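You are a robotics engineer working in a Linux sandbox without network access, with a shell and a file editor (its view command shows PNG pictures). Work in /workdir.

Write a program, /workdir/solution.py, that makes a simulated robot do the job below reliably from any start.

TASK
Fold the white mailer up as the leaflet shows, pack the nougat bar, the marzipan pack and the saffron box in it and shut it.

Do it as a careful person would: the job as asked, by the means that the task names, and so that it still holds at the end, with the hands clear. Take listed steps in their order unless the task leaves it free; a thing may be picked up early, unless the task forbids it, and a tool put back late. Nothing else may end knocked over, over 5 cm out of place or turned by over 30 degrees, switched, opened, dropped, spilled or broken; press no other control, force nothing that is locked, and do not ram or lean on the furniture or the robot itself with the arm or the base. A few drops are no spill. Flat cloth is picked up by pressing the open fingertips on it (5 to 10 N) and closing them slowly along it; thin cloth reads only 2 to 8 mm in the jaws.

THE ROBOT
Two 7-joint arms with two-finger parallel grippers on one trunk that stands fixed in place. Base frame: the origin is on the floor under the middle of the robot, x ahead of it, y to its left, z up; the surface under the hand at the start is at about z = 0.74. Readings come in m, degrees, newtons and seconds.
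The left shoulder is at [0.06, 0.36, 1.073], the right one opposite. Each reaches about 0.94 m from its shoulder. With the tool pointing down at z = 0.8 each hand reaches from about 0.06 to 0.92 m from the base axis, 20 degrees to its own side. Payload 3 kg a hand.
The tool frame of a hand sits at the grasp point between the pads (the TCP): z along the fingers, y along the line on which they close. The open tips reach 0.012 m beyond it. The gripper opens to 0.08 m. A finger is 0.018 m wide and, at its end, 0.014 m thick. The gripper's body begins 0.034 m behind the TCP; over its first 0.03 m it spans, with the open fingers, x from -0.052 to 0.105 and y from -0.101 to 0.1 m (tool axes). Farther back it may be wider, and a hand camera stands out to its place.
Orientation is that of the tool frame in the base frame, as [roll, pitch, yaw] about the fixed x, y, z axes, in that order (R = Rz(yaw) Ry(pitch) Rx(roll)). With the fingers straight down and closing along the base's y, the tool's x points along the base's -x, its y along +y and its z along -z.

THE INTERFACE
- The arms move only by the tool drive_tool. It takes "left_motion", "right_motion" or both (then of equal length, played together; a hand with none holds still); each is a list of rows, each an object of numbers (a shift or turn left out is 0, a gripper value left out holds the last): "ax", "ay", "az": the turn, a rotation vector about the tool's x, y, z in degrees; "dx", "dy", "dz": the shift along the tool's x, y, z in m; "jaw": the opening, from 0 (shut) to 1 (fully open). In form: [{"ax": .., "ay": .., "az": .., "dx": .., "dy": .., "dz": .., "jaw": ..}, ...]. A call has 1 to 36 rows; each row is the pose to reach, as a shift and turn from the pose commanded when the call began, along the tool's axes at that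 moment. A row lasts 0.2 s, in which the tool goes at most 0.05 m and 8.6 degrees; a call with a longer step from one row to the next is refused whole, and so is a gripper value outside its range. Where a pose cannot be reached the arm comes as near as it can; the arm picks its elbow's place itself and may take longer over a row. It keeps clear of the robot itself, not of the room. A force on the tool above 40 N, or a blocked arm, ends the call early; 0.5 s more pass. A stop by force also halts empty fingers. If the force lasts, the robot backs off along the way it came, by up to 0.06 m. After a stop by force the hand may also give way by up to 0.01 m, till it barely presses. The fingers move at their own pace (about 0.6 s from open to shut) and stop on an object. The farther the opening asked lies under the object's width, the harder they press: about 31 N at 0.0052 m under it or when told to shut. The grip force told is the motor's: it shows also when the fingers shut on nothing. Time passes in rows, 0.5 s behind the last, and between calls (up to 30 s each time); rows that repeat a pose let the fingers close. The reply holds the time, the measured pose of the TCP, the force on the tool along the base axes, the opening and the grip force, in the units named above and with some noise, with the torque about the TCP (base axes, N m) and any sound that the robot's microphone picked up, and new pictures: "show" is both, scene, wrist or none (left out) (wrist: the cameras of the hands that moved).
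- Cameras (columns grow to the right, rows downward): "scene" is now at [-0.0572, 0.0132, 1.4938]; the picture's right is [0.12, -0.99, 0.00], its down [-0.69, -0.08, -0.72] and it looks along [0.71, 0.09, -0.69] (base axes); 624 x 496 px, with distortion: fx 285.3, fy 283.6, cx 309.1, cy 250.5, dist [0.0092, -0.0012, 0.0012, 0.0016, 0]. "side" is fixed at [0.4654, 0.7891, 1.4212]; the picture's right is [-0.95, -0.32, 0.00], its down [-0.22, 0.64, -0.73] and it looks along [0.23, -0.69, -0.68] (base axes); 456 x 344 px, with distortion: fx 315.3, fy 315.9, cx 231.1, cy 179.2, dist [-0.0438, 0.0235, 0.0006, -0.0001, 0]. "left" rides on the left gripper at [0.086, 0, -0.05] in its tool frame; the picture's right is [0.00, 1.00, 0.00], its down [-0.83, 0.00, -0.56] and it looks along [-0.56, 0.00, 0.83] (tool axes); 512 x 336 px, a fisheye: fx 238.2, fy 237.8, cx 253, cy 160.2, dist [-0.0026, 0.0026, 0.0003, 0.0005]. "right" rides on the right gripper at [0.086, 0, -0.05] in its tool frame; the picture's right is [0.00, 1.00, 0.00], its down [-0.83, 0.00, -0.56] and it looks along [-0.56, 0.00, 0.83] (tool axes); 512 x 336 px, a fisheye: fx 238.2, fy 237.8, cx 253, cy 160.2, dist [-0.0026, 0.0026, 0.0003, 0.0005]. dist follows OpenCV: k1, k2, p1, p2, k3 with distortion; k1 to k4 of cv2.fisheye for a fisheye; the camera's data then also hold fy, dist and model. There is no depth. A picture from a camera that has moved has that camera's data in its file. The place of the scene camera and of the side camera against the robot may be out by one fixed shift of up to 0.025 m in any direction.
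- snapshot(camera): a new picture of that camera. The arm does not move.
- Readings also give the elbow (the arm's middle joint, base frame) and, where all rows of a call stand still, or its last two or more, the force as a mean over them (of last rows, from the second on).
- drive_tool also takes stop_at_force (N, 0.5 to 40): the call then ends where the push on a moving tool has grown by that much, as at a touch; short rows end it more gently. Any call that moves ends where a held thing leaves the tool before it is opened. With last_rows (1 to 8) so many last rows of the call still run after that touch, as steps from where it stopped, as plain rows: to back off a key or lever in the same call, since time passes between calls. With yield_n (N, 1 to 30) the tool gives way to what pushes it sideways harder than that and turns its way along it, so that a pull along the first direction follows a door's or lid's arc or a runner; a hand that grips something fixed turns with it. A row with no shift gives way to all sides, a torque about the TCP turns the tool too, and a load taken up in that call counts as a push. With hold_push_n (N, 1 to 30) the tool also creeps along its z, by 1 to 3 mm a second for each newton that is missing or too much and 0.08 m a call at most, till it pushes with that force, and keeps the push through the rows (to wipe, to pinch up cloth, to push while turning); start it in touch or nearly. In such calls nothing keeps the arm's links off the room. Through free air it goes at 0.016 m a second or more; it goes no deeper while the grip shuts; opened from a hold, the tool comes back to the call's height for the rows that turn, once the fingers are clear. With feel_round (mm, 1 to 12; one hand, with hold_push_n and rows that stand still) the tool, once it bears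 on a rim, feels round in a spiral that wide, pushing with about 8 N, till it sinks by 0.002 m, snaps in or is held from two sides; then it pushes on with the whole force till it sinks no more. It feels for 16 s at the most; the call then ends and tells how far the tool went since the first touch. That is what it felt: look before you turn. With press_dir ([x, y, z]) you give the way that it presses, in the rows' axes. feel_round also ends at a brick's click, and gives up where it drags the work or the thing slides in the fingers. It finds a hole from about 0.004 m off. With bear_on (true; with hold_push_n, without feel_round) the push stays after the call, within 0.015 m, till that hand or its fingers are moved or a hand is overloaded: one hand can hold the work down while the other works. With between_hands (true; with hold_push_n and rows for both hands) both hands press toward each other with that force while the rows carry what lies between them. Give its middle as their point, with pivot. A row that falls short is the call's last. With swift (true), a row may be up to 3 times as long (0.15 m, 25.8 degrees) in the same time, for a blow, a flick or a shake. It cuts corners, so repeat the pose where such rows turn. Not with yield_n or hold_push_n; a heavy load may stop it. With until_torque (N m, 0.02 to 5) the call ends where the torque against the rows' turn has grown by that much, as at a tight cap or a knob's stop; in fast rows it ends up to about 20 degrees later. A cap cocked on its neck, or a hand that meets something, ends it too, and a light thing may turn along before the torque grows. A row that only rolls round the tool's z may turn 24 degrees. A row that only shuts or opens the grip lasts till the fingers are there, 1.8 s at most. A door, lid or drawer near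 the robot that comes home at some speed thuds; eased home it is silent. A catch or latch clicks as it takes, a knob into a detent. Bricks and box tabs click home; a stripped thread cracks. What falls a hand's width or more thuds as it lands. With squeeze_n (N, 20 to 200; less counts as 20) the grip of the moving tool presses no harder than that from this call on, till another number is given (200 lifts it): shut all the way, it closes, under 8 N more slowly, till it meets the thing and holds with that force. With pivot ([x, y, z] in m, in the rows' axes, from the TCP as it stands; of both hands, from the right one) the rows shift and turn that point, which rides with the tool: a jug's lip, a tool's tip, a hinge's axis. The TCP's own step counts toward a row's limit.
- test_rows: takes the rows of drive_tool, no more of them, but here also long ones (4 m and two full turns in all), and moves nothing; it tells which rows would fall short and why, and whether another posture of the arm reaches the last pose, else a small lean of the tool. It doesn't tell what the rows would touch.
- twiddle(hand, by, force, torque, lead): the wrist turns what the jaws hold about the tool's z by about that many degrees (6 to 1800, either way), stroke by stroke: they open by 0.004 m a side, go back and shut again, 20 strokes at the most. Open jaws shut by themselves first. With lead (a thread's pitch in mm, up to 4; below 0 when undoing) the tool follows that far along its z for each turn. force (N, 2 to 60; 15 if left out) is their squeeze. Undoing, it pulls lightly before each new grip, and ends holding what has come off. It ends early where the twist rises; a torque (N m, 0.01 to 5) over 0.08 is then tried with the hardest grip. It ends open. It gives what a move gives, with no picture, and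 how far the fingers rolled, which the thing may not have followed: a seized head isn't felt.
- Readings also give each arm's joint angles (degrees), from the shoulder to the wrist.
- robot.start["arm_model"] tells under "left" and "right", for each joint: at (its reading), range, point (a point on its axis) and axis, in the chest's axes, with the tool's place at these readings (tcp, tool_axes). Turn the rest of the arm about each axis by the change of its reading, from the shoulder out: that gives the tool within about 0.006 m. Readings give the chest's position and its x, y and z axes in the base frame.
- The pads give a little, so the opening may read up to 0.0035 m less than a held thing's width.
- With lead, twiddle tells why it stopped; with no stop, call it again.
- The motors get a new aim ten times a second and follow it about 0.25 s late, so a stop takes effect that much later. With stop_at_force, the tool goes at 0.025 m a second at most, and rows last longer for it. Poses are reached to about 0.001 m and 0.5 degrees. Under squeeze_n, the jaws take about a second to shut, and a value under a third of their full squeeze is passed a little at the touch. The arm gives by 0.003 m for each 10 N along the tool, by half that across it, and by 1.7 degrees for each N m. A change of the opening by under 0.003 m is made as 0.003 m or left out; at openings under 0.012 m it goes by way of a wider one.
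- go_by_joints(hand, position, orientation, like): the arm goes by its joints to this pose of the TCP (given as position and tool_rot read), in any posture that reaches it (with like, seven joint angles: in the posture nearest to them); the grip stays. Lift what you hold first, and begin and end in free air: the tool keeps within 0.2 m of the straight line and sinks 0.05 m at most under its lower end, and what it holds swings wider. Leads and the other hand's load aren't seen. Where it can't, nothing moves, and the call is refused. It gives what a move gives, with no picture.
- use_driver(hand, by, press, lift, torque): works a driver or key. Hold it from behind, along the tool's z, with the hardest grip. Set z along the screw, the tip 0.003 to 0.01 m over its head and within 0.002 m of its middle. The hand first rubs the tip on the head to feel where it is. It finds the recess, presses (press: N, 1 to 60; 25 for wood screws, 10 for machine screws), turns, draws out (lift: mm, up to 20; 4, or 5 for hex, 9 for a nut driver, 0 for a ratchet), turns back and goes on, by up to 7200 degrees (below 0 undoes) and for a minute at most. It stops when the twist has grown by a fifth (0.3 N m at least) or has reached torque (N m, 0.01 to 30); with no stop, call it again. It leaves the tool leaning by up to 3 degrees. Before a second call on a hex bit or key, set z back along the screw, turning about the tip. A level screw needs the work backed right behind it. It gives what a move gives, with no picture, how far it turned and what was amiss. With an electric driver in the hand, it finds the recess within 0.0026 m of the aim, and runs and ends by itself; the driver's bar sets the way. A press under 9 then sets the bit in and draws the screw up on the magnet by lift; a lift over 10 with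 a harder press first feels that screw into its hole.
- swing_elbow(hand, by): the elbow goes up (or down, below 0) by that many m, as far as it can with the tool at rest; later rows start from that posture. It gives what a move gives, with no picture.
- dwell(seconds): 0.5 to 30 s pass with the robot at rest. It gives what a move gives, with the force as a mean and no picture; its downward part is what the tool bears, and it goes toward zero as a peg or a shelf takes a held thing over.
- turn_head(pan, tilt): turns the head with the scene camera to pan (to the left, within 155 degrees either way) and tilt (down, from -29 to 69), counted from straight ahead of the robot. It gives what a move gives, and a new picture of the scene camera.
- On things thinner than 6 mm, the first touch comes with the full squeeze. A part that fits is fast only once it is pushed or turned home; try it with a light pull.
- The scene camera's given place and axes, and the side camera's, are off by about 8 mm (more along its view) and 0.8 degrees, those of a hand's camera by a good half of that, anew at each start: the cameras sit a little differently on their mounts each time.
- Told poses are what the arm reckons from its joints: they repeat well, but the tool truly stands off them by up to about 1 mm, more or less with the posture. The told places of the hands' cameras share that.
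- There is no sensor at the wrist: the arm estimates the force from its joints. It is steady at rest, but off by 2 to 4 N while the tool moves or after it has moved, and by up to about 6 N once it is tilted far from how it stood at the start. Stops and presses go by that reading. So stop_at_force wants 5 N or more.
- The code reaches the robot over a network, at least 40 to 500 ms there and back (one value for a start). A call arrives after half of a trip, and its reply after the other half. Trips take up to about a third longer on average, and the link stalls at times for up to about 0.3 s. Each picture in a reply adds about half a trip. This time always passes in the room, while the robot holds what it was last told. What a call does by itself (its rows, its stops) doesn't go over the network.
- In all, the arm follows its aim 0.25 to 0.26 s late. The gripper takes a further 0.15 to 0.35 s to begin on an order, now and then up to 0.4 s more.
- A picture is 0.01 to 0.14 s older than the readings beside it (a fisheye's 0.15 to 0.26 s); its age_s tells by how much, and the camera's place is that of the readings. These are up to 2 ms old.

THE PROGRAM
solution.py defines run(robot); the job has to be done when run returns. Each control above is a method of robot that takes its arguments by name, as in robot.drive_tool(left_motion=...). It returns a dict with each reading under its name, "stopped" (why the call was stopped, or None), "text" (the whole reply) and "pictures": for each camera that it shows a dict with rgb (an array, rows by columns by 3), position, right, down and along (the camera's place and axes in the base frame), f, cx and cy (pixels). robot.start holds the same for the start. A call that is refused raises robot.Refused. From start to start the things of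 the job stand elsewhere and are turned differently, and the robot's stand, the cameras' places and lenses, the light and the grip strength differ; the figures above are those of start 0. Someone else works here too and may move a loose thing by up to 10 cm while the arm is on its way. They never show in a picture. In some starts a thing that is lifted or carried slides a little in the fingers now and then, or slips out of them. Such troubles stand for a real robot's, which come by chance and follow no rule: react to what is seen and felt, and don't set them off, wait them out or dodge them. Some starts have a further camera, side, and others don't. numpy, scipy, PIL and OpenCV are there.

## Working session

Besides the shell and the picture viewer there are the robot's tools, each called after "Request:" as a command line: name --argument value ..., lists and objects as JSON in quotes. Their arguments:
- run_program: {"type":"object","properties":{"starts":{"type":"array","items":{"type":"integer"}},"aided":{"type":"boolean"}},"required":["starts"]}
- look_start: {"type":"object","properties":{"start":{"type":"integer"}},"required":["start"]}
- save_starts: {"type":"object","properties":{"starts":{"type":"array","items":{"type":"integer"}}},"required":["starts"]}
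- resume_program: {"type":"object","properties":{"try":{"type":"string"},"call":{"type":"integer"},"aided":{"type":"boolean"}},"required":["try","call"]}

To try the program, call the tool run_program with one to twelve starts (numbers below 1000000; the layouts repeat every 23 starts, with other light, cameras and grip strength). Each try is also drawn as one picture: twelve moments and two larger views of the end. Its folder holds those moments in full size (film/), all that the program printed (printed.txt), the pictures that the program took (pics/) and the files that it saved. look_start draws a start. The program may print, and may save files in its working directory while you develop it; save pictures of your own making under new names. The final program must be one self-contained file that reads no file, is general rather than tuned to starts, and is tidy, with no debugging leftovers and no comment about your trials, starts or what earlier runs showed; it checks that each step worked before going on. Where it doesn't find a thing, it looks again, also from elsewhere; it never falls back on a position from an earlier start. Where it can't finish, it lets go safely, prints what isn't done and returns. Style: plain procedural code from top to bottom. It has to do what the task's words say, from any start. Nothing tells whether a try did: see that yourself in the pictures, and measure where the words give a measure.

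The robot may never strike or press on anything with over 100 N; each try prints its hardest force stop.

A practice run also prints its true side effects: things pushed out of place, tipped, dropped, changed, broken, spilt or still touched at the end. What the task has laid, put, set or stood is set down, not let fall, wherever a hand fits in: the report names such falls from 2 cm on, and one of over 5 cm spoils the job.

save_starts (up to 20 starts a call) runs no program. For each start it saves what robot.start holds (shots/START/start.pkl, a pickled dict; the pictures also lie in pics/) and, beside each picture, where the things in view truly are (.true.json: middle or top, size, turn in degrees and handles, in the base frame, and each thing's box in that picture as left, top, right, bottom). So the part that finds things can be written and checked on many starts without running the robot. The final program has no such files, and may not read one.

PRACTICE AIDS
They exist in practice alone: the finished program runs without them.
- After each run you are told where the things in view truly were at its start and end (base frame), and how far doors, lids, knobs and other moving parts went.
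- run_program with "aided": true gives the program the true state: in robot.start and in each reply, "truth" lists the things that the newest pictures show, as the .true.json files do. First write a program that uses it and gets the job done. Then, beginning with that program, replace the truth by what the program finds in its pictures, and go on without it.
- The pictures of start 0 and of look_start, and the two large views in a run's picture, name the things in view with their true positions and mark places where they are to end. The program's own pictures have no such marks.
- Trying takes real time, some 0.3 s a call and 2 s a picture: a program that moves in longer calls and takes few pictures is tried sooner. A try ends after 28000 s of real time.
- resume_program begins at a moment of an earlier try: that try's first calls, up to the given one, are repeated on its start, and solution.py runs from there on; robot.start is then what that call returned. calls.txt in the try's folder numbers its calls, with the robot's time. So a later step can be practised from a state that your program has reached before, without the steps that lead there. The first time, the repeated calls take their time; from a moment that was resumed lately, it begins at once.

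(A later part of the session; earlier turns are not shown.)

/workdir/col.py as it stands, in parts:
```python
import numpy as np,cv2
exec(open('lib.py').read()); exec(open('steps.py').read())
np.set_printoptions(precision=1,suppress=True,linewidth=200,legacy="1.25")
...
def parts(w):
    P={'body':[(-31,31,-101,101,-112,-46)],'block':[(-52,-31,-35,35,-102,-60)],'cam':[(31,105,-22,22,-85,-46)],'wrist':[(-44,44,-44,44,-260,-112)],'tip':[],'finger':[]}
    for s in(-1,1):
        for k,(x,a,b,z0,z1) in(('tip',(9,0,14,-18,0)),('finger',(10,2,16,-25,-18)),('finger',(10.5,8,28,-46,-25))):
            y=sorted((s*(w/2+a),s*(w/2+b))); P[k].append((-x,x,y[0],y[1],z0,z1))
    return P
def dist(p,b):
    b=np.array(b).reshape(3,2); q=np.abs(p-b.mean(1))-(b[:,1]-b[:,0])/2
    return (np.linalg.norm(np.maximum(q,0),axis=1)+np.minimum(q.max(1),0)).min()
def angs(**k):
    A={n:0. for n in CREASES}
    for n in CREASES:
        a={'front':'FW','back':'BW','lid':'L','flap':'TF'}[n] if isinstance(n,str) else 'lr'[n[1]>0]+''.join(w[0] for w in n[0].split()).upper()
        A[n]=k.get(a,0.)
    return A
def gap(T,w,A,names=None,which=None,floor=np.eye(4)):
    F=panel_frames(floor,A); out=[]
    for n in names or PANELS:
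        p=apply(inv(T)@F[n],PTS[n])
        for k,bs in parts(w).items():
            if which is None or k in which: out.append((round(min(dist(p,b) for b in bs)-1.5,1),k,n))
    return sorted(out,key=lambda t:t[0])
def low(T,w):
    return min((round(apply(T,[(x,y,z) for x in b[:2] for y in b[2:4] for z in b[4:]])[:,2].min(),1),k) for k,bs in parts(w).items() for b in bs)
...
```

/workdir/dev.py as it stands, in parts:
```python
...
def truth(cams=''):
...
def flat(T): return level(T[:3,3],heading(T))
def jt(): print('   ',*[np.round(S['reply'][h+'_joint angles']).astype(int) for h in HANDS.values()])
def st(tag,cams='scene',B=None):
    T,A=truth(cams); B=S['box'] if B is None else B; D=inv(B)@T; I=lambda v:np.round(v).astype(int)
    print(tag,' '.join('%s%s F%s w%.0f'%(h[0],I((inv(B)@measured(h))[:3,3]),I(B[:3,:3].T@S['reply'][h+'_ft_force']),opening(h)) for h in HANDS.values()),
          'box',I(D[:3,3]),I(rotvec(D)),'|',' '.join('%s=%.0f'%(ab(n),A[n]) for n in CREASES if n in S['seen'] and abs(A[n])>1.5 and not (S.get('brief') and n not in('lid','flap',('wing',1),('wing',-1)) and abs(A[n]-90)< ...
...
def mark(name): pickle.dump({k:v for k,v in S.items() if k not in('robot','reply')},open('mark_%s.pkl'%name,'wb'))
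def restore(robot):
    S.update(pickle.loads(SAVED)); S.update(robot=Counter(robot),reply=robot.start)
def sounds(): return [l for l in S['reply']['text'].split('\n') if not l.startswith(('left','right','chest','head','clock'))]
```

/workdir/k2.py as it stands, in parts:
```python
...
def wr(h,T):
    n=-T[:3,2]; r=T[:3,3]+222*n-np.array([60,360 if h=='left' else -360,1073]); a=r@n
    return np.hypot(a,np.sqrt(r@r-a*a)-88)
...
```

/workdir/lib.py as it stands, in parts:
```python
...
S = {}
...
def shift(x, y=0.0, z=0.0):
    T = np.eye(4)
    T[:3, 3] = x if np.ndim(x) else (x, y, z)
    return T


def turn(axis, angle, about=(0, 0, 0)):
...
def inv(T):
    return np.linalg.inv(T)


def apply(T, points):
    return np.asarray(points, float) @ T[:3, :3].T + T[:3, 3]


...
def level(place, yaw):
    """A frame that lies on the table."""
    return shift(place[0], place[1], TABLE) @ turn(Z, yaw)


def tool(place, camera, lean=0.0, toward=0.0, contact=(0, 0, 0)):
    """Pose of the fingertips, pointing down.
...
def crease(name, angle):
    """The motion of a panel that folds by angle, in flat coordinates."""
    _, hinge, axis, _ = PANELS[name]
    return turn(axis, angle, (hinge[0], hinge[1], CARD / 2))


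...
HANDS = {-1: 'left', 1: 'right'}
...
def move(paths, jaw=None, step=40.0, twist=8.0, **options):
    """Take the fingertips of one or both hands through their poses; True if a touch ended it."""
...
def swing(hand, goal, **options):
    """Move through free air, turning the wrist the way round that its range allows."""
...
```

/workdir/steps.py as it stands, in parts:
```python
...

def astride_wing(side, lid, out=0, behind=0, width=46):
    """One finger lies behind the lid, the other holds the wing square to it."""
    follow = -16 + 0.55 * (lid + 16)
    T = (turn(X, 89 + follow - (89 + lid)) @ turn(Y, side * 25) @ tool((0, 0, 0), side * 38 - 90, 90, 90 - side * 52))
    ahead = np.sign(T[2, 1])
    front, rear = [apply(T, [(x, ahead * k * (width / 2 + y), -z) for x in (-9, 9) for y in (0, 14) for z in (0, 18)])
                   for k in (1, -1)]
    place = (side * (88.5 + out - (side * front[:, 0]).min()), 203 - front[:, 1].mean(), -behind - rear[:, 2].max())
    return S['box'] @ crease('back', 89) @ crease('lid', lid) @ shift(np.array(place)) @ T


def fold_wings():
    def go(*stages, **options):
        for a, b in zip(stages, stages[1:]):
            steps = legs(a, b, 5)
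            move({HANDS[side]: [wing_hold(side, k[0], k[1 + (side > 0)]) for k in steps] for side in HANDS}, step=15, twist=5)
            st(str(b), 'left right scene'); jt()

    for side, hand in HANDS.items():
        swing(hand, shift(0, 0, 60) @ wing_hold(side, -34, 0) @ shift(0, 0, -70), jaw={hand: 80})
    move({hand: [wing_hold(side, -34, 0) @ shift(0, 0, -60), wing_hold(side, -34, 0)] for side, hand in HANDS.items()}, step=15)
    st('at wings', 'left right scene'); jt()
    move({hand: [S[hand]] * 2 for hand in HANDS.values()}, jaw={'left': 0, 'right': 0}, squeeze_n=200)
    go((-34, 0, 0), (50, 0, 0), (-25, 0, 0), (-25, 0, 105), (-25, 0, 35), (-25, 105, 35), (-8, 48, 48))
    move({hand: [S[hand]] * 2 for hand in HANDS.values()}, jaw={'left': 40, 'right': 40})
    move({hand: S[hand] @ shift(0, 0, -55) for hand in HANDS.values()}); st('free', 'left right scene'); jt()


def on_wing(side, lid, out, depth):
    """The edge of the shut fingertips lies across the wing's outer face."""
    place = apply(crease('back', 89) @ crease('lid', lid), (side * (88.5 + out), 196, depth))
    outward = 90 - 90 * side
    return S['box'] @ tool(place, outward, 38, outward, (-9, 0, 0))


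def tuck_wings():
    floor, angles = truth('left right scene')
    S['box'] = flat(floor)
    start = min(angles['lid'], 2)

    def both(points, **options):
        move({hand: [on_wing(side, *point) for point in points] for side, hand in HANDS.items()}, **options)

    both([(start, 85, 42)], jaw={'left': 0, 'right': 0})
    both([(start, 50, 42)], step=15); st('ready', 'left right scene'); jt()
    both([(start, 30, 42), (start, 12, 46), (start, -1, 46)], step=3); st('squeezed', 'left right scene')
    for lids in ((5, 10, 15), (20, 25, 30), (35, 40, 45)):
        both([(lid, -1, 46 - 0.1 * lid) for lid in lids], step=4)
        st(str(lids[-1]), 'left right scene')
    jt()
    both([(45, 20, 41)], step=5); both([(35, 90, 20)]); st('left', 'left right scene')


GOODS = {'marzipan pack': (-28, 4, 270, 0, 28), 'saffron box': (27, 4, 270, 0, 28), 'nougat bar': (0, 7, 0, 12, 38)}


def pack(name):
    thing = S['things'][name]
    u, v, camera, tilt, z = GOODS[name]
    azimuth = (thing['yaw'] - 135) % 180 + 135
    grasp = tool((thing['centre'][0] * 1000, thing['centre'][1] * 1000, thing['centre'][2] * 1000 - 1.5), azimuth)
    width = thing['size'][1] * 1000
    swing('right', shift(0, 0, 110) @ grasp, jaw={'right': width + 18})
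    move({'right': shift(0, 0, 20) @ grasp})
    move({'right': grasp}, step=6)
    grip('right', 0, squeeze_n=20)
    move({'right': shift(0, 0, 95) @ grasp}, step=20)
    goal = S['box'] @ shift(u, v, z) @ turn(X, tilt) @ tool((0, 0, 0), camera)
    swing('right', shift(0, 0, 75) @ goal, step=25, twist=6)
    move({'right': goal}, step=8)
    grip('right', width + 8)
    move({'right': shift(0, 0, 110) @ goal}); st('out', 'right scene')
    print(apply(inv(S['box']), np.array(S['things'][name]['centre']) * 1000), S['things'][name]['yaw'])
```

```bash
cd /workdir
python3 - <<'EOF'
s=open('steps.py').read()
i=s.index('def astride_wing('); j=s.index('def fold_wings')
s=s[:i]+'''def astride_wing(side, lid, out, behind=0, skew=25, up=77):
    """One finger lies behind the lid, the other holds the wing square to it."""
    T = turn(X, -0.45 * (lid + 10)) @ turn(Y, side * skew) @ tool((0, 0, 0), side * 40 - 90, 90, 90 - side * 50)
    ahead = np.sign(T[2, 1])
    front, rear = [apply(T, [(x, ahead * k * (20 + y), -z) for x in (-9, 9) for y in (0, 14) for z in (0, 18)])
                   for k in (1, -1)]
    place = (side * (88.5 + out - (side * front[:, 0]).min()), 123.5 + up - front[:, 1].mean(), -behind - rear[:, 2].max())
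    return S['box'] @ crease('back', 89) @ crease('lid', lid) @ shift(np.array(place)) @ T


'''+s[j:]
i=s.index('def on_wing('); j=s.index('GOODS =')
s=s[:i]+'''def tuck_wings():
    floor, angles = truth('left right scene')
    S['box'] = flat(floor)
    start = min(angles['lid'], 2)

    def both(points, **options):
        move({hand: [astride_wing(side, *point) for point in points] for side, hand in HANDS.items()}, **options)

    both([(start, 80, 6, 0)], jaw={'left': 40, 'right': 40})
    both([(start, 45, 6, 0)], step=15); st('ready', 'left right scene'); jt()
    both([(start, 20, 6, 0), (start, -1, 4, 0)], step=3); st('squeezed', 'left right scene')
    both([(start, -1, 4, 12), (start, -1, 3, 25)], twist=3); st('skewed', 'left right scene')
    for lids in ((5, 10, 15), (20, 25, 30), (35, 40, 45, 48)):
        both([(lid, -1, 0, 25, 77 - 0.12 * lid) for lid in lids], step=4)
        st(str(lids[-1]), 'left right scene')
    jt()
    both([(48, 4, 0, 25, 71)], step=2); st('eased', 'left right scene')
    move({'right': [astride_wing(1, 48, 30, 5, 25, 75), shift(0, 0, 70) @ astride_wing(1, 48, 60, 5, 25, 75)]}, step=15)
    st('one', 'left right scene')


def astride_flap(lid, flap):
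    """Pose and opening of a hand with one fingertip on the lid and one on the flap."""
    frame = crease('back', 89) @ crease('lid', lid)
    a, b = apply(frame, (20, 199, 0)), apply(frame @ crease('flap', flap), (20, 269, 0))
    slope = np.degrees(np.arctan2(a[2] - b[2], a[1] - b[1]))
    return S['box'] @ shift((a + b) / 2) @ turn(X, slope) @ tool((0, 0, 0), 0), np.linalg.norm(a - b)


def tuck_flap():
    floor, angles = truth('left right scene')
    S['box'] = flat(floor)
    lid = angles['lid']
    pose, width = astride_flap(lid, 52)
    swing('right', pose @ shift(0, 0, -45), jaw={'right': width})
    move({'right': pose}, step=6); st('on flap', 'left right scene'); jt()
    for flap in (68, 84, 98, 112):
        pose, width = astride_flap(lid, flap)
        move({'right': [pose] * 2}, jaw={'right': width}); st(str(flap), 'right scene')
    move({'left': [astride_wing(-1, 48, 30, 5, 25, 75), shift(0, 0, 40) @ astride_wing(-1, 48, 70, 5, 25, 75)]}, step=15)
    for goal in (56, 64):
        move({'right': [astride_flap(k, 112)[0] for k in np.linspace(lid, goal, 5)[1:]]}); st(str(goal), 'left right scene'); lid = goal
    mark('entered')
    move({'right': [S['right'] @ shift(0, -5, -3)] * 2}, jaw={'right': width + 10}); st('opened', 'left right scene')
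    move({'right': S['right'] @ shift(0, 0, -40)}, step=10); st('off', 'left right scene')


def press_lid():
    def top(z):
        return S['box'] @ tool((0, -35, z), 0)

    move({'right': top(150)}, jaw={'right': 0})
    move({'right': top(80)}, step=3); st('80', 'left right scene'); print(sounds())
    move({'right': top(69)}, step=2); st('69', 'left right scene'); print(sounds())
    move({'right': top(66)}, step=2); st('66', 'left right scene'); print(sounds())
    move({'right': top(160)}, step=10); st('off', 'left right scene')
    S['robot'].dwell(seconds=20); st('later', 'left right scene')


'''+s[j:]
open('steps.py','w').write(s)
EOF
cat > k3.py <<'EOF'
from col import *
import k2,ik
S['box']=np.eye(4); A=angs(FW=89,BW=89,L=-54,TF=52,lFE=90,lBE=90,lO=90,lT=90,lI=90,rFE=90,rBE=90,rO=90,rT=90,rI=90)
for l,w,a in((-6,48,(45,6,0)),(-6,48,(33,6,0)),(-6,90,(-1,4,0)),(-6,90,(-1,3,25)),(25,90,(-1,0,25,74)),(48,90,(-1,0,25,71))):
    A['lid']=l; A['wing',1]=w; T=astride_wing(1,l,*a); print(l,T[:3,3],low(T,40),gap(T,40,A)[:4],gap(T,40,A,[('top',1)])[0])
A['wing',-1]=90
for l,f in((48,52),(48,112),(64,112)):
    A['lid']=l; A['flap']=f; T,w=astride_flap(l,f); print(l,f,round(w),T[:3,3],T[:3,1],gap(T,w,A)[:4],gap(T,w,A,['front'])[0],apply(T,(0,0,-222)))
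EOF
python3 k3.py
cat > t.py <<'EOF'
def run(robot):
    restore(robot); S['brief']=1
    tuck_wings(); mark('tucked')
    tuck_flap()
    press_lid()
EOF
./mk t.py 070 wings
```

```text
-6 [139.3  54.1 139.8] (86.2, 'cam') [(6.2, 'tip', ('wing', 1)), (20.8, 'finger', ('wing', 1)), (45.7, 'tip', 'lid'), (47.7, 'body', ('wing', 1))] (78.0, 'tip', ('top', 1))
-6 [127.3  54.1 139.8] (86.2, 'cam') [(-3.9, 'tip', ('wing', 1)), (10.5, 'finger', ('wing', 1)), (33.9, 'tip', 'lid'), (38.5, 'body', ('wing', 1))] (71.5, 'tip', ('top', 1))
-6 [ 93.3  52.1 140.1] (86.4, 'cam') [(-0.8, 'tip', ('wing', 1)), (4.5, 'tip', 'lid'), (12.1, 'finger', ('wing', 1)), (14.5, 'finger', 'lid')] (62.4, 'tip', ('top', 1))
-6 [ 84.3  55.  139.9] (79.9, 'cam') [(-0.7, 'tip', ('wing', 1)), (3.4, 'tip', 'lid'), (10.8, 'finger', 'lid'), (11.8, 'finger', ('wing', 1))] (63.9, 'tip', ('top', 1))
25 [ 84.3  18.1 119.4] (72.4, 'cam') [(0.3, 'tip', ('wing', 1)), (0.5, 'tip', 'lid'), (10.5, 'finger', 'lid'), (10.9, 'finger', ('wing', 1))] (38.8, 'tip', ('top', 1))
48 [84.3  7.  96.7] (57.6, 'cam') [(0.4, 'tip', 'lid'), (0.4, 'tip', ('wing', 1)), (11.4, 'tip', ('outer', 1)), (11.4, 'tip', ('top', 1))] (11.4, 'tip', ('top', 1))
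48 52 64 [ 20.  -27.4 130. ] [ 0.  -1.   0.3] [(0.0, 'tip', 'flap'), (0.1, 'tip', 'lid'), (17.1, 'finger', 'lid'), (17.2, 'finger', 'flap')] (69.0, 'tip', 'front') [ 20.   34.6 343.2]
48 112 42 [ 20.  -16.6 115.6] [ 0.  -1.  -0.3] [(0.0, 'tip', 'flap'), (0.1, 'tip', 'lid'), (11.3, 'finger', 'lid'), (12.3, 'finger', 'flap')] (37.1, 'tip', 'front') [ 20.  -75.1 329.7]
64 112 42 [ 20.  -26.7  93.3] [ 0.  -0.9 -0.5] [(0.0, 'tip', 'flap'), (0.1, 'tip', 'lid'), (5.3, 'tip', 'front'), (11.3, 'finger', 'lid')] (5.3, 'tip', 'front') [  20. -142.  283.]
070_start2 call 364
```

Request:
resume_program --try "070_start2" --call 364 --aided true

```text
start 2: the program ran to its end; ended at 529 s after 94 calls; force stops 0; side effects: none; picture: runs/071_start2/film.png
truly, at the start (base frame, m): white mailer middle [0.589, 0.194, 0.741], turned -89.0 degrees; nougat bar middle [0.673, -0.262, 0.754], turned -85.0 degrees; white mailer inside top [0.593, 0.194, 0.743], turned -89.0 degrees; marzipan pack middle [0.588, -0.269, 0.755], turned -85.0 degrees; saffron box middle [0.503, -0.277, 0.754], turned -85.0 degrees; goods tray middle [0.588, -0.269, 0.746], turned -85.0 degrees; white mailer front wall middle [0.5, 0.192, 0.741], turned to 0.0 degrees (shut 90.0, open 0.0); white mailer right outer wall middle [0.592, 0.062, 0.741], turned to -0.0 degrees (shut 90.0, open 0.0); white mailer right front ear middle [0.503, 0.072, 0.741], turned to -0.0 degrees (shut 90.0, open 0.0); white mailer back wall middle [0.68, 0.196, 0.741], turned to -0.0 degrees (shut 90.0, open 0.0); white mailer right wall top middle [0.593, 0.026, 0.741], turned to 0.0 degrees (shut 90.0, open 0.0); white mailer right back ear middle [0.681, 0.076, 0.741], turned to 0.0 degrees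 (shut 90.0, open 0.0); white mailer left outer wall middle [0.587, 0.326, 0.741], turned to -0.0 degrees (shut 90.0, open 0.0); white mailer left front ear middle [0.498, 0.313, 0.741], turned to -0.0 degrees (shut 90.0, open 0.0); white mailer right inner wall middle [0.594, -0.011, 0.741], turned to 0.0 degrees (shut 90.0, open 0.0); white mailer left back ear middle [0.676, 0.316, 0.741], turned to 0.0 degrees (shut 90.0, open 0.0)
truly, at the end (base frame, m): white mailer middle [0.62, 0.105, 0.741], turned -87.0 degrees; nougat bar middle [0.618, 0.108, 0.769], turned -87.0 degrees; white mailer inside top [0.624, 0.105, 0.743], turned -87.0 degrees; marzipan pack middle [0.614, 0.135, 0.752], turned -177.0 degrees; saffron box middle [0.615, 0.079, 0.751], turned -177.0 degrees; white mailer tuck flap middle [0.574, 0.103, 0.887], turned to 54.3 degrees (shut 90.0, open 0.0); white mailer left lid wing middle [0.618, 0.193, 0.833], turned to 88.1 degrees (shut 90.0, open 0.0); white mailer left wall top middle [0.616, 0.2, 0.808], turned to 91.0 degrees (shut 90.0, open 0.0); white mailer lid middle [0.64, 0.106, 0.849], turned to 41.9 degrees (shut 90.0, open 0.0); white mailer left outer wall middle [0.616, 0.204, 0.775], turned to 89.6 degrees (shut 90.0, open 0.0); white mailer left inner wall middle [0.616, 0.196, 0.775], turned to 88.4 degrees (shut 90.0, open 0.0); white mailer front wall middle [0.564, 0.102, 0.775], turned to 89.5 degrees (shut 90.0, open 0.0); white mailer right lid wing middle [0.626, 0.017, 0.833], turned to 88.1 degrees (shut 90.0, open 0.0); white mailer right wall top middle [0.625, 0.01, 0.808], turned to 90.8 degrees (shut 90.0, open 0.0); white mailer right inner wall middle [0.625, 0.014, 0.775], turned to 88.6 degrees (shut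 90.0, open 0.0); white mailer right outer wall middle [0.625, 0.007, 0.775], turned to 89.6 degrees (shut 90.0, open 0.0)
truly, parts that move: white mailer front wall turns from 90 (shut) to 0 (open) degrees: 0 at the start, 0 to 89.5 on the way, 89.5 at the end; white mailer right outer wall turns from 90 (shut) to 0 (open) degrees: -0 at the start, -0 to 89.9 on the way, 89.6 at the end; white mailer right front ear turns from 90 (shut) to 0 (open) degrees: -0 at the start, -0 to 89.5 on the way, 89.5 at the end; white mailer back wall turns from 90 (shut) to 0 (open) degrees: -0 at the start, -0 to 91.1 on the way, 90 at the end; white mailer right wall top turns from 90 (shut) to 0 (open) degrees: 0 at the start, 0 to 91.8 on the way, 90.8 at the end; white mailer right back ear turns from 90 (shut) to 0 (open) degrees: 0 at the start, 0 to 89.5 on the way, 89.5 at the end; white mailer left outer wall turns from 90 (shut) to 0 (open) degrees: -0 at the start, -0 to 89.6 on the way, 89.6 at the end; white mailer left front ear turns from 90 (shut) to 0 (open) degrees: -0 at the start, -0 to 89.5 on the way, 89.5 at the end
] w40 r[ 94  52 140] F[ 1  0 -2] w40 box [0 1 0] [0 0 1] | L=-8 TF=51 lW=92 rW=92
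skewed l[-84  56 141] F[-5 -1 -1] w40 r[ 85  54 139] F[ 2 -1 -1] w40 box [0 1 0] [0 0 1] | L=-7 TF=51 lW=92 rW=92
15 l[-84  28 129] F[-3  0 -1] w40 r[ 85  27 127] F[ 2  0 -1] w40 box [0 1 0] [0 0 1] | L=15 TF=51 lW=92 rW=92
30 l[-84  15 115] F[-3 -1  1] w40 r[ 85  14 115] F[1 1 0] w40 box [0 0 0] [0 0 0] | L=27 TF=51 lW=92 rW=92
48 l[-85   7  98] F[-1  1  1] w40 r[85  6 97] F[1 0 0] w40 box [ 0 -1  0] [ 0  0 -1] | L=42 TF=51 lW=91 rW=92
    [  50   35  -46  122   80   71 -172] [  47   33  -20  113   83   49 -157]
eased l[-88   8  98] F[-1  2  0] w40 r[89  6 96] F[-1  2 -1] w40 box [ 0 -2  0] [ 0  0 -1] | L=42 TF=51 lW=88 rW=88
one l[-89   8  97] F[-2  2  0] w40 r[146   6 173] F[-1  0 -1] w40 box [ 0 -2  0] [ 0  0 -1] | L=41 TF=51 lW=88 rW=88
on flap l[-89   9  97] F[2 0 0] w40 r[ 20 -20 140] F[2 0 0] w64 box [0 0 0] [0 0 0] | L=41 TF=51 lW=88 rW=88
    [  50   35  -46  122   79   72 -172] [ 60  47 -30  80  35  81 -67]
68 l[-89   9  97] F[ 0 -1 -1] w40 r[ 20 -19 134] F[1 0 1] w60 box [0 0 0] [0 0 0] | L=42 TF=62 lW=88 rW=88
84 l[-89   8  97] F[1 0 0] w40 r[ 20 -17 130] F[ 0 -1  1] w54 box [0 2 0] [0 0 1] | L=43 TF=76 lW=88 rW=88
98 l[-89   8  97] F[0 1 0] w40 r[ 20 -15 127] F[ 1 -2  2] w49 box [0 9 0] [0 0 2] | L=47 TF=80 lW=88 rW=88
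112 l[-89   8  97] F[0 1 1] w40 r[ 20 -12 124] F[ 0 -2  1] w42 box [-1 16  0] [0 0 5] | L=50 TF=82 lW=88 rW=88
56 l[-155    8  143] F[ 0 -3 -2] w40 r[ 20 -23 105] F[ 0 -1  0] w42 box [-1 19  0] [0 0 6] | L=62 TF=76 lW=88 rW=88
64 l[-155    8  143] F[ 0  0 -1] w40 r[ 20 -28  94] F[0 0 1] w42 box [-1 21  0] [0 0 6] | L=68 TF=74 lW=89 rW=89
opened l[-155    8  143] F[-1 -1 -1] w40 r[ 20 -25  99] F[ 0 -2  0] w52 box [-1 23  0] [0 0 6] | L=66 TF=70 lW=89 rW=89
off l[-155    8  143] F[-1 -1 -1] w40 r[ 20 -46 132] F[-1  0 -1] w52 box [-1 23  0] [0 0 6] | L=43 TF=54 lW=88 rW=88
80 l[-155    8  143] F[-1  0 -2] w40 r[  0 -36  79] F[ 1 -2  0] w0 box [-6 40  0] [0 0 4] | L=64 TF=88 lW=88 rW=88
[]
69 l[-155    8  143] F[-1  0 -2] w40 r[  0 -36  69] F[ 0 -1  1] w0 box [-6 42  0] [0 0 4] | L=69 TF=86 lW=89 rW=89
[]
66 l[-155    8  143] F[-1  0 -2] w40 r[  0 -35  66] F[ 1 -1  0] w0 box [-6 43  0] [0 0 5] | L=70 TF=85 lW=89 rW=89
[]
off l[-155    8  143] F[-1 -1 -1] w40 r[  0 -36 159] F[ 0  0 -1] w0 box [-6 50  0] [0 0 5] | L=42 TF=54 lW=88 rW=88
later l[-155    8  143] F[-1 -1 -1] w40 r[  0 -36 159] F[ 0  0 -1] w0 box [-6 50  0] [0 0 5] | L=42 TF=54 lW=88 rW=88
```

```bash
cd /workdir
cat > k3.py <<'EOF'
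from col import *
import k2,ik
S['box']=np.eye(4); A=angs(FW=89,BW=89,L=44,TF=52,lFE=90,lBE=90,lO=90,lT=90,lI=90,rFE=90,rBE=90,rO=90,rT=90,rI=90,lW=88,rW=88)
def cloud(T,w):
    return np.vstack([apply(T,np.mgrid[b[0]:b[1]:5j,b[2]:b[3]:12j,b[4]:b[5]:7j].reshape(3,-1).T) for bs in parts(w).values() for b in bs])
def apart(T1,w1,T2,w2):
    p=apply(inv(T2),cloud(T1,w1)); return min(dist(p,b) for bs in parts(w2).values() for b in bs)
R=[(shift(-45,0,0)@astride_flap(l,f)[0],astride_flap(l,f)[1]) for l,f in((44,52),(44,84),(44,112))]
for az,lean in((135,45),(150,45),(135,50),(120,50),(150,55)):
    T=tool((0,0,0),az,lean,az); c=apply(T,[(x,y,z) for x in(-9,9) for y in(-14,14) for z in(0,-18)]); k=c[c[:,1].argmin()]
    T=shift(-60-k[0],58.5-k[1],22-k[2])@T
    print(az,lean,T[:3,3],low(T,0),gap(T,0,A)[:3],[round(apart(T,0,*r)) for r in R],[round(np.linalg.norm(apply(T,(0,0,-222))-apply(r[0],(0,0,-222)))) for r in R],round(k2.wr('left',level((570,100),-90)@T)))
EOF
python3 k3.py
```

```text
135 45 [-54.6  72.9  15.6] (-26.1, 'cam') [(-7.3, 'body', ('outer', -1)), (-5.4, 'body', 'back'), (-5.3, 'body', ('top', -1))] [31, 49, 66] [257, 294, 324] 634
150 45 [-58.5  73.8  15.6] (-26.1, 'cam') [(-11.7, 'body', ('outer', -1)), (-10.3, 'body', ('top', -1)), (-9.4, 'body', 'back')] [36, 53, 63] [260, 291, 316] 597
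135 50 [-54.2  72.5  15.1] (-35.8, 'cam') [(-4.9, 'body', ('outer', -1)), (-3.3, 'body', 'back'), (-3.1, 'body', ('top', -1))] [39, 58, 72] [276, 313, 342] 646
120 50 [-50.8  70.5  15.1] (-35.8, 'cam') [(0.6, 'tip', 'back'), (0.9, 'body', ('outer', -1)), (2.9, 'body', 'back')] [36, 55, 72] [272, 314, 347] 680
150 55 [-57.5  73.2  14.6] (-45.0, 'cam') [(-6.9, 'body', ('outer', -1)), (-4.5, 'body', ('back ear', -1)), (-4.2, 'body', 'back')] [51, 70, 75] [299, 328, 351] 616
```

```bash
cd /workdir && sed -i 's/for az,lean in((135,45),(150,45),(135,50),(120,50),(150,55)):/for az,lean in((135,42),(125,42),(135,48),(125,48)):/; s/22-k\[2\]/58-k[2]/; s/-60-k\[0\]/-62-k[0]/; s/shift(-45,0,0)@/shift(-40,0,0)@/' k3.py && python3 k3.py
```

```text
135 42 [-56.8  73.1  52. ] (15.9, 'cam') [(-0.1, 'tip', 'back'), (4.9, 'tip', 'lid'), (5.7, 'finger', 'back')] [5, 22, 39] [228, 267, 300] 621
125 42 [-54.4  72.   52. ] (15.9, 'cam') [(-0.1, 'tip', 'back'), (5.4, 'tip', 'lid'), (8.1, 'finger', 'back')] [3, 19, 36] [224, 267, 303] 642
135 48 [-56.4  72.7  51.3] (4.1, 'cam') [(-0.1, 'tip', 'back'), (5.3, 'finger', 'back'), (5.3, 'finger', 'lid')] [12, 31, 48] [250, 289, 321] 635
125 48 [-54.   71.5  51.3] (4.1, 'cam') [(-0.1, 'tip', 'back'), (6.2, 'tip', 'lid'), (8.7, 'finger', 'back')] [10, 28, 46] [246, 289, 324] 658
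```

```bash
cd /workdir && python3 - <<'EOF'
s=open('steps.py').read()
i=s.index("    both([(48, 4, 0, 25, 71)], step=2)"); j=s.index('GOODS =')
s=s[:i]+'''    both([(50, 4, 0, 25, 71)], step=2)
    both([(48, 30, 5, 25, 75)], step=10)
    move({hand: shift(0, 0, 60) @ astride_wing(side, 48, 70, 5, 25, 75) for side, hand in HANDS.items()}, step=20)
    st('free', 'left right scene')


def brace(gap):
    return S['box'] @ tool((-53, 72.5 + gap, 52), 132, 42, 132)


def tuck_flap():
    floor, angles = truth('left right scene')
    S['box'] = box = flat(floor)
    start = angles['lid'] + 1

    def on_flap(flap, lid=start):
        front = apply(crease('back', 89) @ crease('lid', start) @ crease('flap', flap), (-10, 270, 0))
        return box @ turn(X, lid - start, (0, 56.5, 68.5)) @ tool(front + 23 * Y, 0)

    def on_lid(lid):
        return box @ tool(apply(crease('back', 89) @ crease('lid', lid), (-10, 199, 0)) - 30 * Y, 0)

    swing('left', shift(0, 0, 60) @ brace(45), jaw={'left': 0})
    move({'left': brace(20)})
    move({'left': brace(0)}, step=4); jt()
    swing('right', shift(0, 0, 45) @ on_flap(50), jaw={'right': 46})
    move({'right': on_flap(50)}, step=6); st('on flap', 'left right scene'); jt()
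    for flaps in ((60, 70, 80), (90, 100), (108, 116)):
        move({'right': [on_flap(flap) for flap in flaps]}, step=3); st(str(flaps[-1]), 'right scene')
    for lids in ((48, 52, 56), (60, 64)):
        move({'right': [on_flap(116, lid) for lid in lids]}, step=4); st(str(lids[-1]), 'left right scene')
    mark('entered')
    move({'right': [on_lid(65)] * 2}, jaw={'right': 60}, twist=4); st('opened', 'left right scene')
    move({'right': [on_lid(lid) for lid in (70, 75, 80, 85)]}, step=3); st('85', 'left right scene'); print(sounds())
    move({'right': S['right'] @ shift(0, 0, -40), 'left': brace(40)}, step=10); st('off', 'left right scene')


def press_lid():
    def top(z):
        return S['box'] @ tool((0, -35, z), 0)

    move({'right': top(120)}, jaw={'right': 0})
    move({'right': top(70)}, step=3); st('70', 'left right scene'); print(sounds())
    move({'right': top(66)}, step=2); st('66', 'left right scene'); print(sounds())
    move({'right': top(160)}, step=10); st('off', 'left right scene')
    S['robot'].dwell(seconds=20); st('later', 'left right scene')


'''+s[j:]
s=s.replace("(35, 40, 45, 48)):","(35, 40, 45, 50)):")
open('steps.py','w').write(s)
EOF
./mk t.py 070 wings
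```

```text
070_start2 call 364
```

Request:
resume_program --try "070_start2" --call 364 --aided true

```text
start 2: the program crashed; ended at 485 s after 41 calls; force stops 0; side effects: none; picture: runs/072_start2/film.png
truly, at the start (base frame, m): white mailer middle [0.589, 0.194, 0.741], turned -89.0 degrees; nougat bar middle [0.673, -0.262, 0.754], turned -85.0 degrees; white mailer inside top [0.593, 0.194, 0.743], turned -89.0 degrees; marzipan pack middle [0.588, -0.269, 0.755], turned -85.0 degrees; saffron box middle [0.503, -0.277, 0.754], turned -85.0 degrees; goods tray middle [0.588, -0.269, 0.746], turned -85.0 degrees; white mailer front wall middle [0.5, 0.192, 0.741], turned to 0.0 degrees (shut 90.0, open 0.0); white mailer right outer wall middle [0.592, 0.062, 0.741], turned to -0.0 degrees (shut 90.0, open 0.0); white mailer right front ear middle [0.503, 0.072, 0.741], turned to -0.0 degrees (shut 90.0, open 0.0); white mailer back wall middle [0.68, 0.196, 0.741], turned to -0.0 degrees (shut 90.0, open 0.0); white mailer right wall top middle [0.593, 0.026, 0.741], turned to 0.0 degrees (shut 90.0, open 0.0); white mailer right back ear middle [0.681, 0.076, 0.741], turned to 0.0 degrees (shut 90.0, open 0.0); white mailer left outer wall middle [0.587, 0.326, 0.741], turned to -0.0 degrees (shut 90.0, open 0.0); white mailer left front ear middle [0.498, 0.313, 0.741], turned to -0.0 degrees (shut 90.0, open 0.0); white mailer right inner wall middle [0.594, -0.011, 0.741], turned to 0.0 degrees (shut 90.0, open 0.0); white mailer left back ear middle [0.676, 0.316, 0.741], turned to 0.0 degrees (shut 90.0, open 0.0)
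truly, at the end (base frame, m): white mailer middle [0.571, 0.101, 0.741], turned -92.0 degrees; nougat bar middle [0.578, 0.101, 0.769], turned -92.0 degrees; white mailer inside top [0.575, 0.1, 0.743], turned -92.0 degrees; marzipan pack middle [0.574, 0.129, 0.752], turned 178.0 degrees; saffron box middle [0.572, 0.075, 0.751], turned 179.0 degrees; white mailer tuck flap middle [0.6, 0.1, 0.937], turned to 50.6 degrees (shut 90.0, open 0.0); white mailer back wall middle [0.627, 0.099, 0.775], turned to 90.8 degrees (shut 90.0, open 0.0); white mailer left wall top middle [0.574, 0.196, 0.808], turned to 91.0 degrees (shut 90.0, open 0.0); white mailer left lid wing middle [0.609, 0.201, 0.863], turned to 53.2 degrees (shut 90.0, open 0.0); white mailer lid middle [0.625, 0.099, 0.863], turned to 0.3 degrees (shut 90.0, open 0.0); white mailer left inner wall middle [0.574, 0.192, 0.775], turned to 88.3 degrees (shut 90.0, open 0.0); white mailer left outer wall middle [0.574, 0.199, 0.775], turned to 89.6 degrees (shut 90.0, open 0.0); white mailer right lid wing middle [0.602, -0.003, 0.863], turned to 52.5 degrees (shut 90.0, open 0.0); white mailer front wall middle [0.514, 0.103, 0.775], turned to 89.5 degrees (shut 90.0, open 0.0); white mailer right wall top middle [0.567, 0.005, 0.808], turned to 90.8 degrees (shut 90.0, open 0.0); white mailer right outer wall middle [0.567, 0.002, 0.775], turned to 89.6 degrees (shut 90.0, open 0.0)
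truly, parts that move: white mailer front wall turns from 90 (shut) to 0 (open) degrees: 0 at the start, 0 to 89.5 on the way, 89.5 at the end; white mailer right outer wall turns from 90 (shut) to 0 (open) degrees: -0 at the start, -0 to 89.6 on the way, 89.6 at the end; white mailer right front ear turns from 90 (shut) to 0 (open) degrees: -0 at the start, -0 to 89.5 on the way, 89.5 at the end; white mailer back wall turns from 90 (shut) to 0 (open) degrees: -0 at the start, -0 to 91.1 on the way, 90.8 at the end; white mailer right wall top turns from 90 (shut) to 0 (open) degrees: 0 at the start, 0 to 90.8 on the way, 90.8 at the end; white mailer right back ear turns from 90 (shut) to 0 (open) degrees: 0 at the start, 0 to 89.5 on the way, 89.5 at the end; white mailer left outer wall turns from 90 (shut) to 0 (open) degrees: -0 at the start, -0 to 89.6 on the way, 89.6 at the end; white mailer left front ear turns from 90 (shut) to 0 (open) degrees: -0 at the start, -0 to 89.5 on the way, 89.5 at the end
ready l[-139   56  140] F[-2  0 -1] w40 r[140  56 140] F[-1 -1 -1] w40 box [0 0 0] [0 0 0] | L=-6 TF=51 lW=49 rW=47
    [  40   40  -48  110   77   87 -132] [  39   33  -23  108   79   63 -118]
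squeezed l[-93  55 142] F[-5  0 -2] w40 r[ 94  54 140] F[ 1  0 -1] w40 box [0 1 0] [0 0 1] | L=-7 TF=51 lW=93 rW=92
skewed l[-85  58 141] F[-3 -1 -2] w40 r[ 86  57 139] F[ 1 -1 -1] w40 box [0 1 0] [0 0 1] | L=-6 TF=51 lW=92 rW=90
15 l[-84  28 128] F[-4  0  0] w40 r[ 85  26 128] F[ 1  1 -2] w40 box [0 1 0] [0 0 0] | L=15 TF=51 lW=92 rW=92
30 l[-84  15 115] F[-2  0 -2] w40 r[ 85  14 115] F[2 1 0] w40 box [0 0 0] [0 0 0] | L=28 TF=51 lW=92 rW=93
50 l[-84   7  95] F[-2  0  0] w40 r[85  5 95] F[1 1 1] w40 box [0 0 0] [0 0 0] | L=45 TF=51 lW=92 rW=92
    [  50   35  -45  122   80   70 -174] [  46   33  -19  113   83   48 -158]
free l[-155    7  164] F[-1 -1 -2] w40 r[156   7 163] F[ 0 -1 -2] w40 box [ 1 -1  0] [ 0  0 -1] | L=8 TF=51 lW=53 rW=53
    [  38   60  -40   80   61   94 -157] [  45   22  -25  121   74   53 -155]
Traceback (most recent call last):
  File "solution.py", line 668, in run
    tuck_flap()
    ~~~~~~~~~^^
  File "solution.py", line 622, in tuck_flap
    swing('right', shift(0, 0, 45) @ on_flap(50), jaw={'right': 46})
    ~~~~~^^^^^^^^^^^^^^^^^^^^^^^^^^^^^^^^^^^^^^^^^^^^^^^^^^^^^^^^^^^
  File "solution.py", line 185, in swing
    move({hand: path}, **options)
    ~~~~^^^^^^^^^^^^^^^^^^^^^^^^^
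  File "solution.py", line 164, in move
    raise Trouble(short[0] if short else reply['stopped'])
<run_path>.Trouble: right hand out of reach, approached as far as the arm can: row 6 (row 6: the arm would meet the other arm; short by 0.009 m and 3.0 degrees)
```

```bash
cd /workdir && python3 - <<'EOF'
s=open('steps.py').read()
s=s.replace("""    both([(48, 30, 5, 25, 75)], step=10)
    move({hand: shift(0, 0, 60) @ astride_wing(side, 48, 70, 5, 25, 75) for side, hand in HANDS.items()}, step=20)
    st('free', 'left right scene')
""","""    leave_wing(1); st('one', 'left right scene')


def leave_wing(side):
    move({HANDS[side]: [astride_wing(side, 50, 30, 4, 25, 73), shift(0, 0, 40) @ astride_wing(side, 50, 70, 4, 25, 75)]}, step=15)
""")
s=s.replace("""    swing('left', shift(0, 0, 60) @ brace(45), jaw={'left': 0})
    move({'left': brace(20)})
    move({'left': brace(0)}, step=4); jt()
    swing('right', shift(0, 0, 45) @ on_flap(50), jaw={'right': 46})
    move({'right': on_flap(50)}, step=6); st('on flap', 'left right scene'); jt()
    for flaps in ((60, 70, 80), (90, 100), (108, 116)):""","""    move({'right': shift(0, 0, 30) @ S['right']}, jaw={'right': 46})
    move({'right': shift(0, 0, 40) @ on_flap(50)})
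    move({'right': [on_flap(50), on_flap(66)]}, step=5); st('on flap', 'left right scene'); jt()
    leave_wing(-1)
    move({'left': [shift(0, 0, 15) @ brace(0) @ shift(0, 0, -70), brace(15)]}, jaw={'left': 0}, step=20)
    move({'left': brace(0)}, step=4); jt(); st('braced', 'left right scene')
    for flaps in ((73, 80), (90, 100), (108, 116)):""")
s=s.replace("(-10, 270, 0)","(5, 270, 0)").replace("(-10, 199, 0)","(5, 199, 0)").replace("start = angles['lid'] + 1","start = 45")
open('steps.py','w').write(s)
EOF
./mk t.py 070 wings
```

```text
070_start2 call 364
```

Request:
resume_program --try "070_start2" --call 364 --aided true

```text
start 2: the program crashed; ended at 494 s after 52 calls; force stops 0; side effects: parcel back is still touched; parcel lid is still touched; parcel flap is still touched; picture: runs/073_start2/film.png
truly, at the start (base frame, m): white mailer middle [0.589, 0.194, 0.741], turned -89.0 degrees; nougat bar middle [0.673, -0.262, 0.754], turned -85.0 degrees; white mailer inside top [0.593, 0.194, 0.743], turned -89.0 degrees; marzipan pack middle [0.588, -0.269, 0.755], turned -85.0 degrees; saffron box middle [0.503, -0.277, 0.754], turned -85.0 degrees; goods tray middle [0.588, -0.269, 0.746], turned -85.0 degrees; white mailer front wall middle [0.5, 0.192, 0.741], turned to 0.0 degrees (shut 90.0, open 0.0); white mailer right outer wall middle [0.592, 0.062, 0.741], turned to -0.0 degrees (shut 90.0, open 0.0); white mailer right front ear middle [0.503, 0.072, 0.741], turned to -0.0 degrees (shut 90.0, open 0.0); white mailer back wall middle [0.68, 0.196, 0.741], turned to -0.0 degrees (shut 90.0, open 0.0); white mailer right wall top middle [0.593, 0.026, 0.741], turned to 0.0 degrees (shut 90.0, open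 0.0); white mailer right back ear middle [0.681, 0.076, 0.741], turned to 0.0 degrees (shut 90.0, open 0.0); white mailer left outer wall middle [0.587, 0.326, 0.741], turned to -0.0 degrees (shut 90.0, open 0.0); white mailer left front ear middle [0.498, 0.313, 0.741], turned to -0.0 degrees (shut 90.0, open 0.0); white mailer right inner wall middle [0.594, -0.011, 0.741], turned to 0.0 degrees (shut 90.0, open 0.0); white mailer left back ear middle [0.676, 0.316, 0.741], turned to 0.0 degrees (shut 90.0, open 0.0)
truly, at the end (base frame, m): white mailer middle [0.573, 0.1, 0.741], turned -91.0 degrees; nougat bar middle [0.58, 0.1, 0.769], turned -91.0 degrees; white mailer inside top [0.577, 0.1, 0.743], turned -91.0 degrees; marzipan pack middle [0.576, 0.128, 0.752], turned 179.0 degrees; saffron box middle [0.575, 0.074, 0.751], turned 179.0 degrees; white mailer tuck flap middle [0.522, 0.101, 0.861], turned to 79.9 degrees (shut 90.0, open 0.0); white mailer lid middle [0.587, 0.1, 0.845], turned to 48.0 degrees (shut 90.0, open 0.0); white mailer left back ear middle [0.606, 0.194, 0.773], turned to 89.5 degrees (shut 90.0, open 0.0); white mailer back wall middle [0.629, 0.099, 0.775], turned to 91.0 degrees (shut 90.0, open 0.0); white mailer left wall top middle [0.575, 0.195, 0.808], turned to 91.0 degrees (shut 90.0, open 0.0); white mailer left inner wall middle [0.575, 0.191, 0.775], turned to 88.4 degrees (shut 90.0, open 0.0); white mailer left lid wing middle [0.573, 0.188, 0.826], turned to 88.2 degrees (shut 90.0, open 0.0); white mailer left outer wall middle [0.575, 0.198, 0.775], turned to 89.6 degrees (shut 90.0, open 0.0); white mailer right lid wing middle [0.569, 0.012, 0.826], turned to 88.2 degrees (shut 90.0, open 0.0); white mailer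 front wall middle [0.516, 0.101, 0.775], turned to 89.5 degrees (shut 90.0, open 0.0); white mailer right wall top middle [0.571, 0.005, 0.808], turned to 90.8 degrees (shut 90.0, open 0.0)
truly, parts that move: white mailer front wall turns from 90 (shut) to 0 (open) degrees: 0 at the start, 0 to 89.5 on the way, 89.5 at the end; white mailer right outer wall turns from 90 (shut) to 0 (open) degrees: -0 at the start, -0 to 89.6 on the way, 89.6 at the end; white mailer right front ear turns from 90 (shut) to 0 (open) degrees: -0 at the start, -0 to 89.5 on the way, 89.5 at the end; white mailer back wall turns from 90 (shut) to 0 (open) degrees: -0 at the start, -0 to 91.1 on the way, 91 at the end; white mailer right wall top turns from 90 (shut) to 0 (open) degrees: 0 at the start, 0 to 90.8 on the way, 90.8 at the end; white mailer right back ear turns from 90 (shut) to 0 (open) degrees: 0 at the start, 0 to 89.5 on the way, 89.5 at the end; white mailer left outer wall turns from 90 (shut) to 0 (open) degrees: -0 at the start, -0 to 89.6 on the way, 89.6 at the end; white mailer left front ear turns from 90 (shut) to 0 (open) degrees: -0 at the start, -0 to 89.5 on the way, 89.5 at the end
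ready l[-138   57  141] F[-2  0 -1] w40 r[139  56 140] F[ 1  0 -2] w40 box [0 0 0] [0 0 0] | L=-6 TF=51 lW=49 rW=47
    [  40   40  -48  110   77   87 -131] [  40   33  -24  108   79   63 -118]
squeezed l[-93  54 141] F[-4  1 -1] w40 r[ 94  54 141] F[ 2  0 -2] w40 box [0 1 0] [0 0 1] | L=-7 TF=51 lW=94 rW=92
skewed l[-84  58 140] F[-5  0 -1] w40 r[ 85  57 140] F[1 0 0] w40 box [0 1 0] [0 0 1] | L=-7 TF=51 lW=93 rW=91
15 l[-85  28 129] F[-1  1 -1] w40 r[ 85  27 128] F[ 1  1 -2] w40 box [0 1 0] [0 0 1] | L=15 TF=51 lW=92 rW=92
30 l[-84  15 115] F[-2  0 -1] w40 r[ 85  14 114] F[ 3  1 -1] w40 box [0 0 0] [0 0 0] | L=27 TF=51 lW=93 rW=93
50 l[-84   7  95] F[-2  2  1] w40 r[86  6 95] F[ 2 -1 -1] w40 box [ 0 -1  0] [ 0  0 -1] | L=44 TF=51 lW=92 rW=92
    [  50   35  -46  122   80   70 -174] [  47   33  -19  114   84   48 -159]
one l[-89   8  95] F[-2  1  1] w40 r[156   5 140] F[-1  0 -2] w40 box [ 0 -2  0] [ 0  0 -1] | L=43 TF=51 lW=88 rW=88
on flap l[-89   8  95] F[-1  0 -2] w40 r[  5 -32 136] F[ 0 -1  2] w46 box [0 0 0] [0 0 0] | L=43 TF=66 lW=88 rW=88
    [  49   34  -46  122   80   70 -174] [ 76  38 -37 100  28  51 -61]
    [  28   55  -25   81   50   87 -154] [ 76  38 -37 100  28  51 -61]
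braced l[-53  73  52] F[-1  1 -1] w0 r[  5 -32 136] F[ 1 -1  0] w46 box [0 0 0] [0 0 0] | L=44 TF=66 lW=88 rW=88
80 l[-53  73  52] F[-1  1  0] w0 r[  5 -28 128] F[-1 -1  1] w46 box [0 1 0] [0 0 0] | L=46 TF=75 lW=88 rW=88
Traceback (most recent call last):
  File "solution.py", line 671, in run
    tuck_flap()
    ~~~~~~~~~^^
  File "solution.py", line 628, in tuck_flap
    move({'right': [on_flap(flap) for flap in flaps]}, step=3); st(str(flaps[-1]), 'right scene')
    ~~~~^^^^^^^^^^^^^^^^^^^^^^^^^^^^^^^^^^^^^^^^^^^^^^^^^^^^^^
  File "solution.py", line 164, in move
    raise Trouble(short[0] if short else reply['stopped'])
<run_path>.Trouble: right hand out of reach, approached as far as the arm can: row 5 (row 5: the arm would meet the other arm; short by 0.004 m and 0.0 degrees)
```

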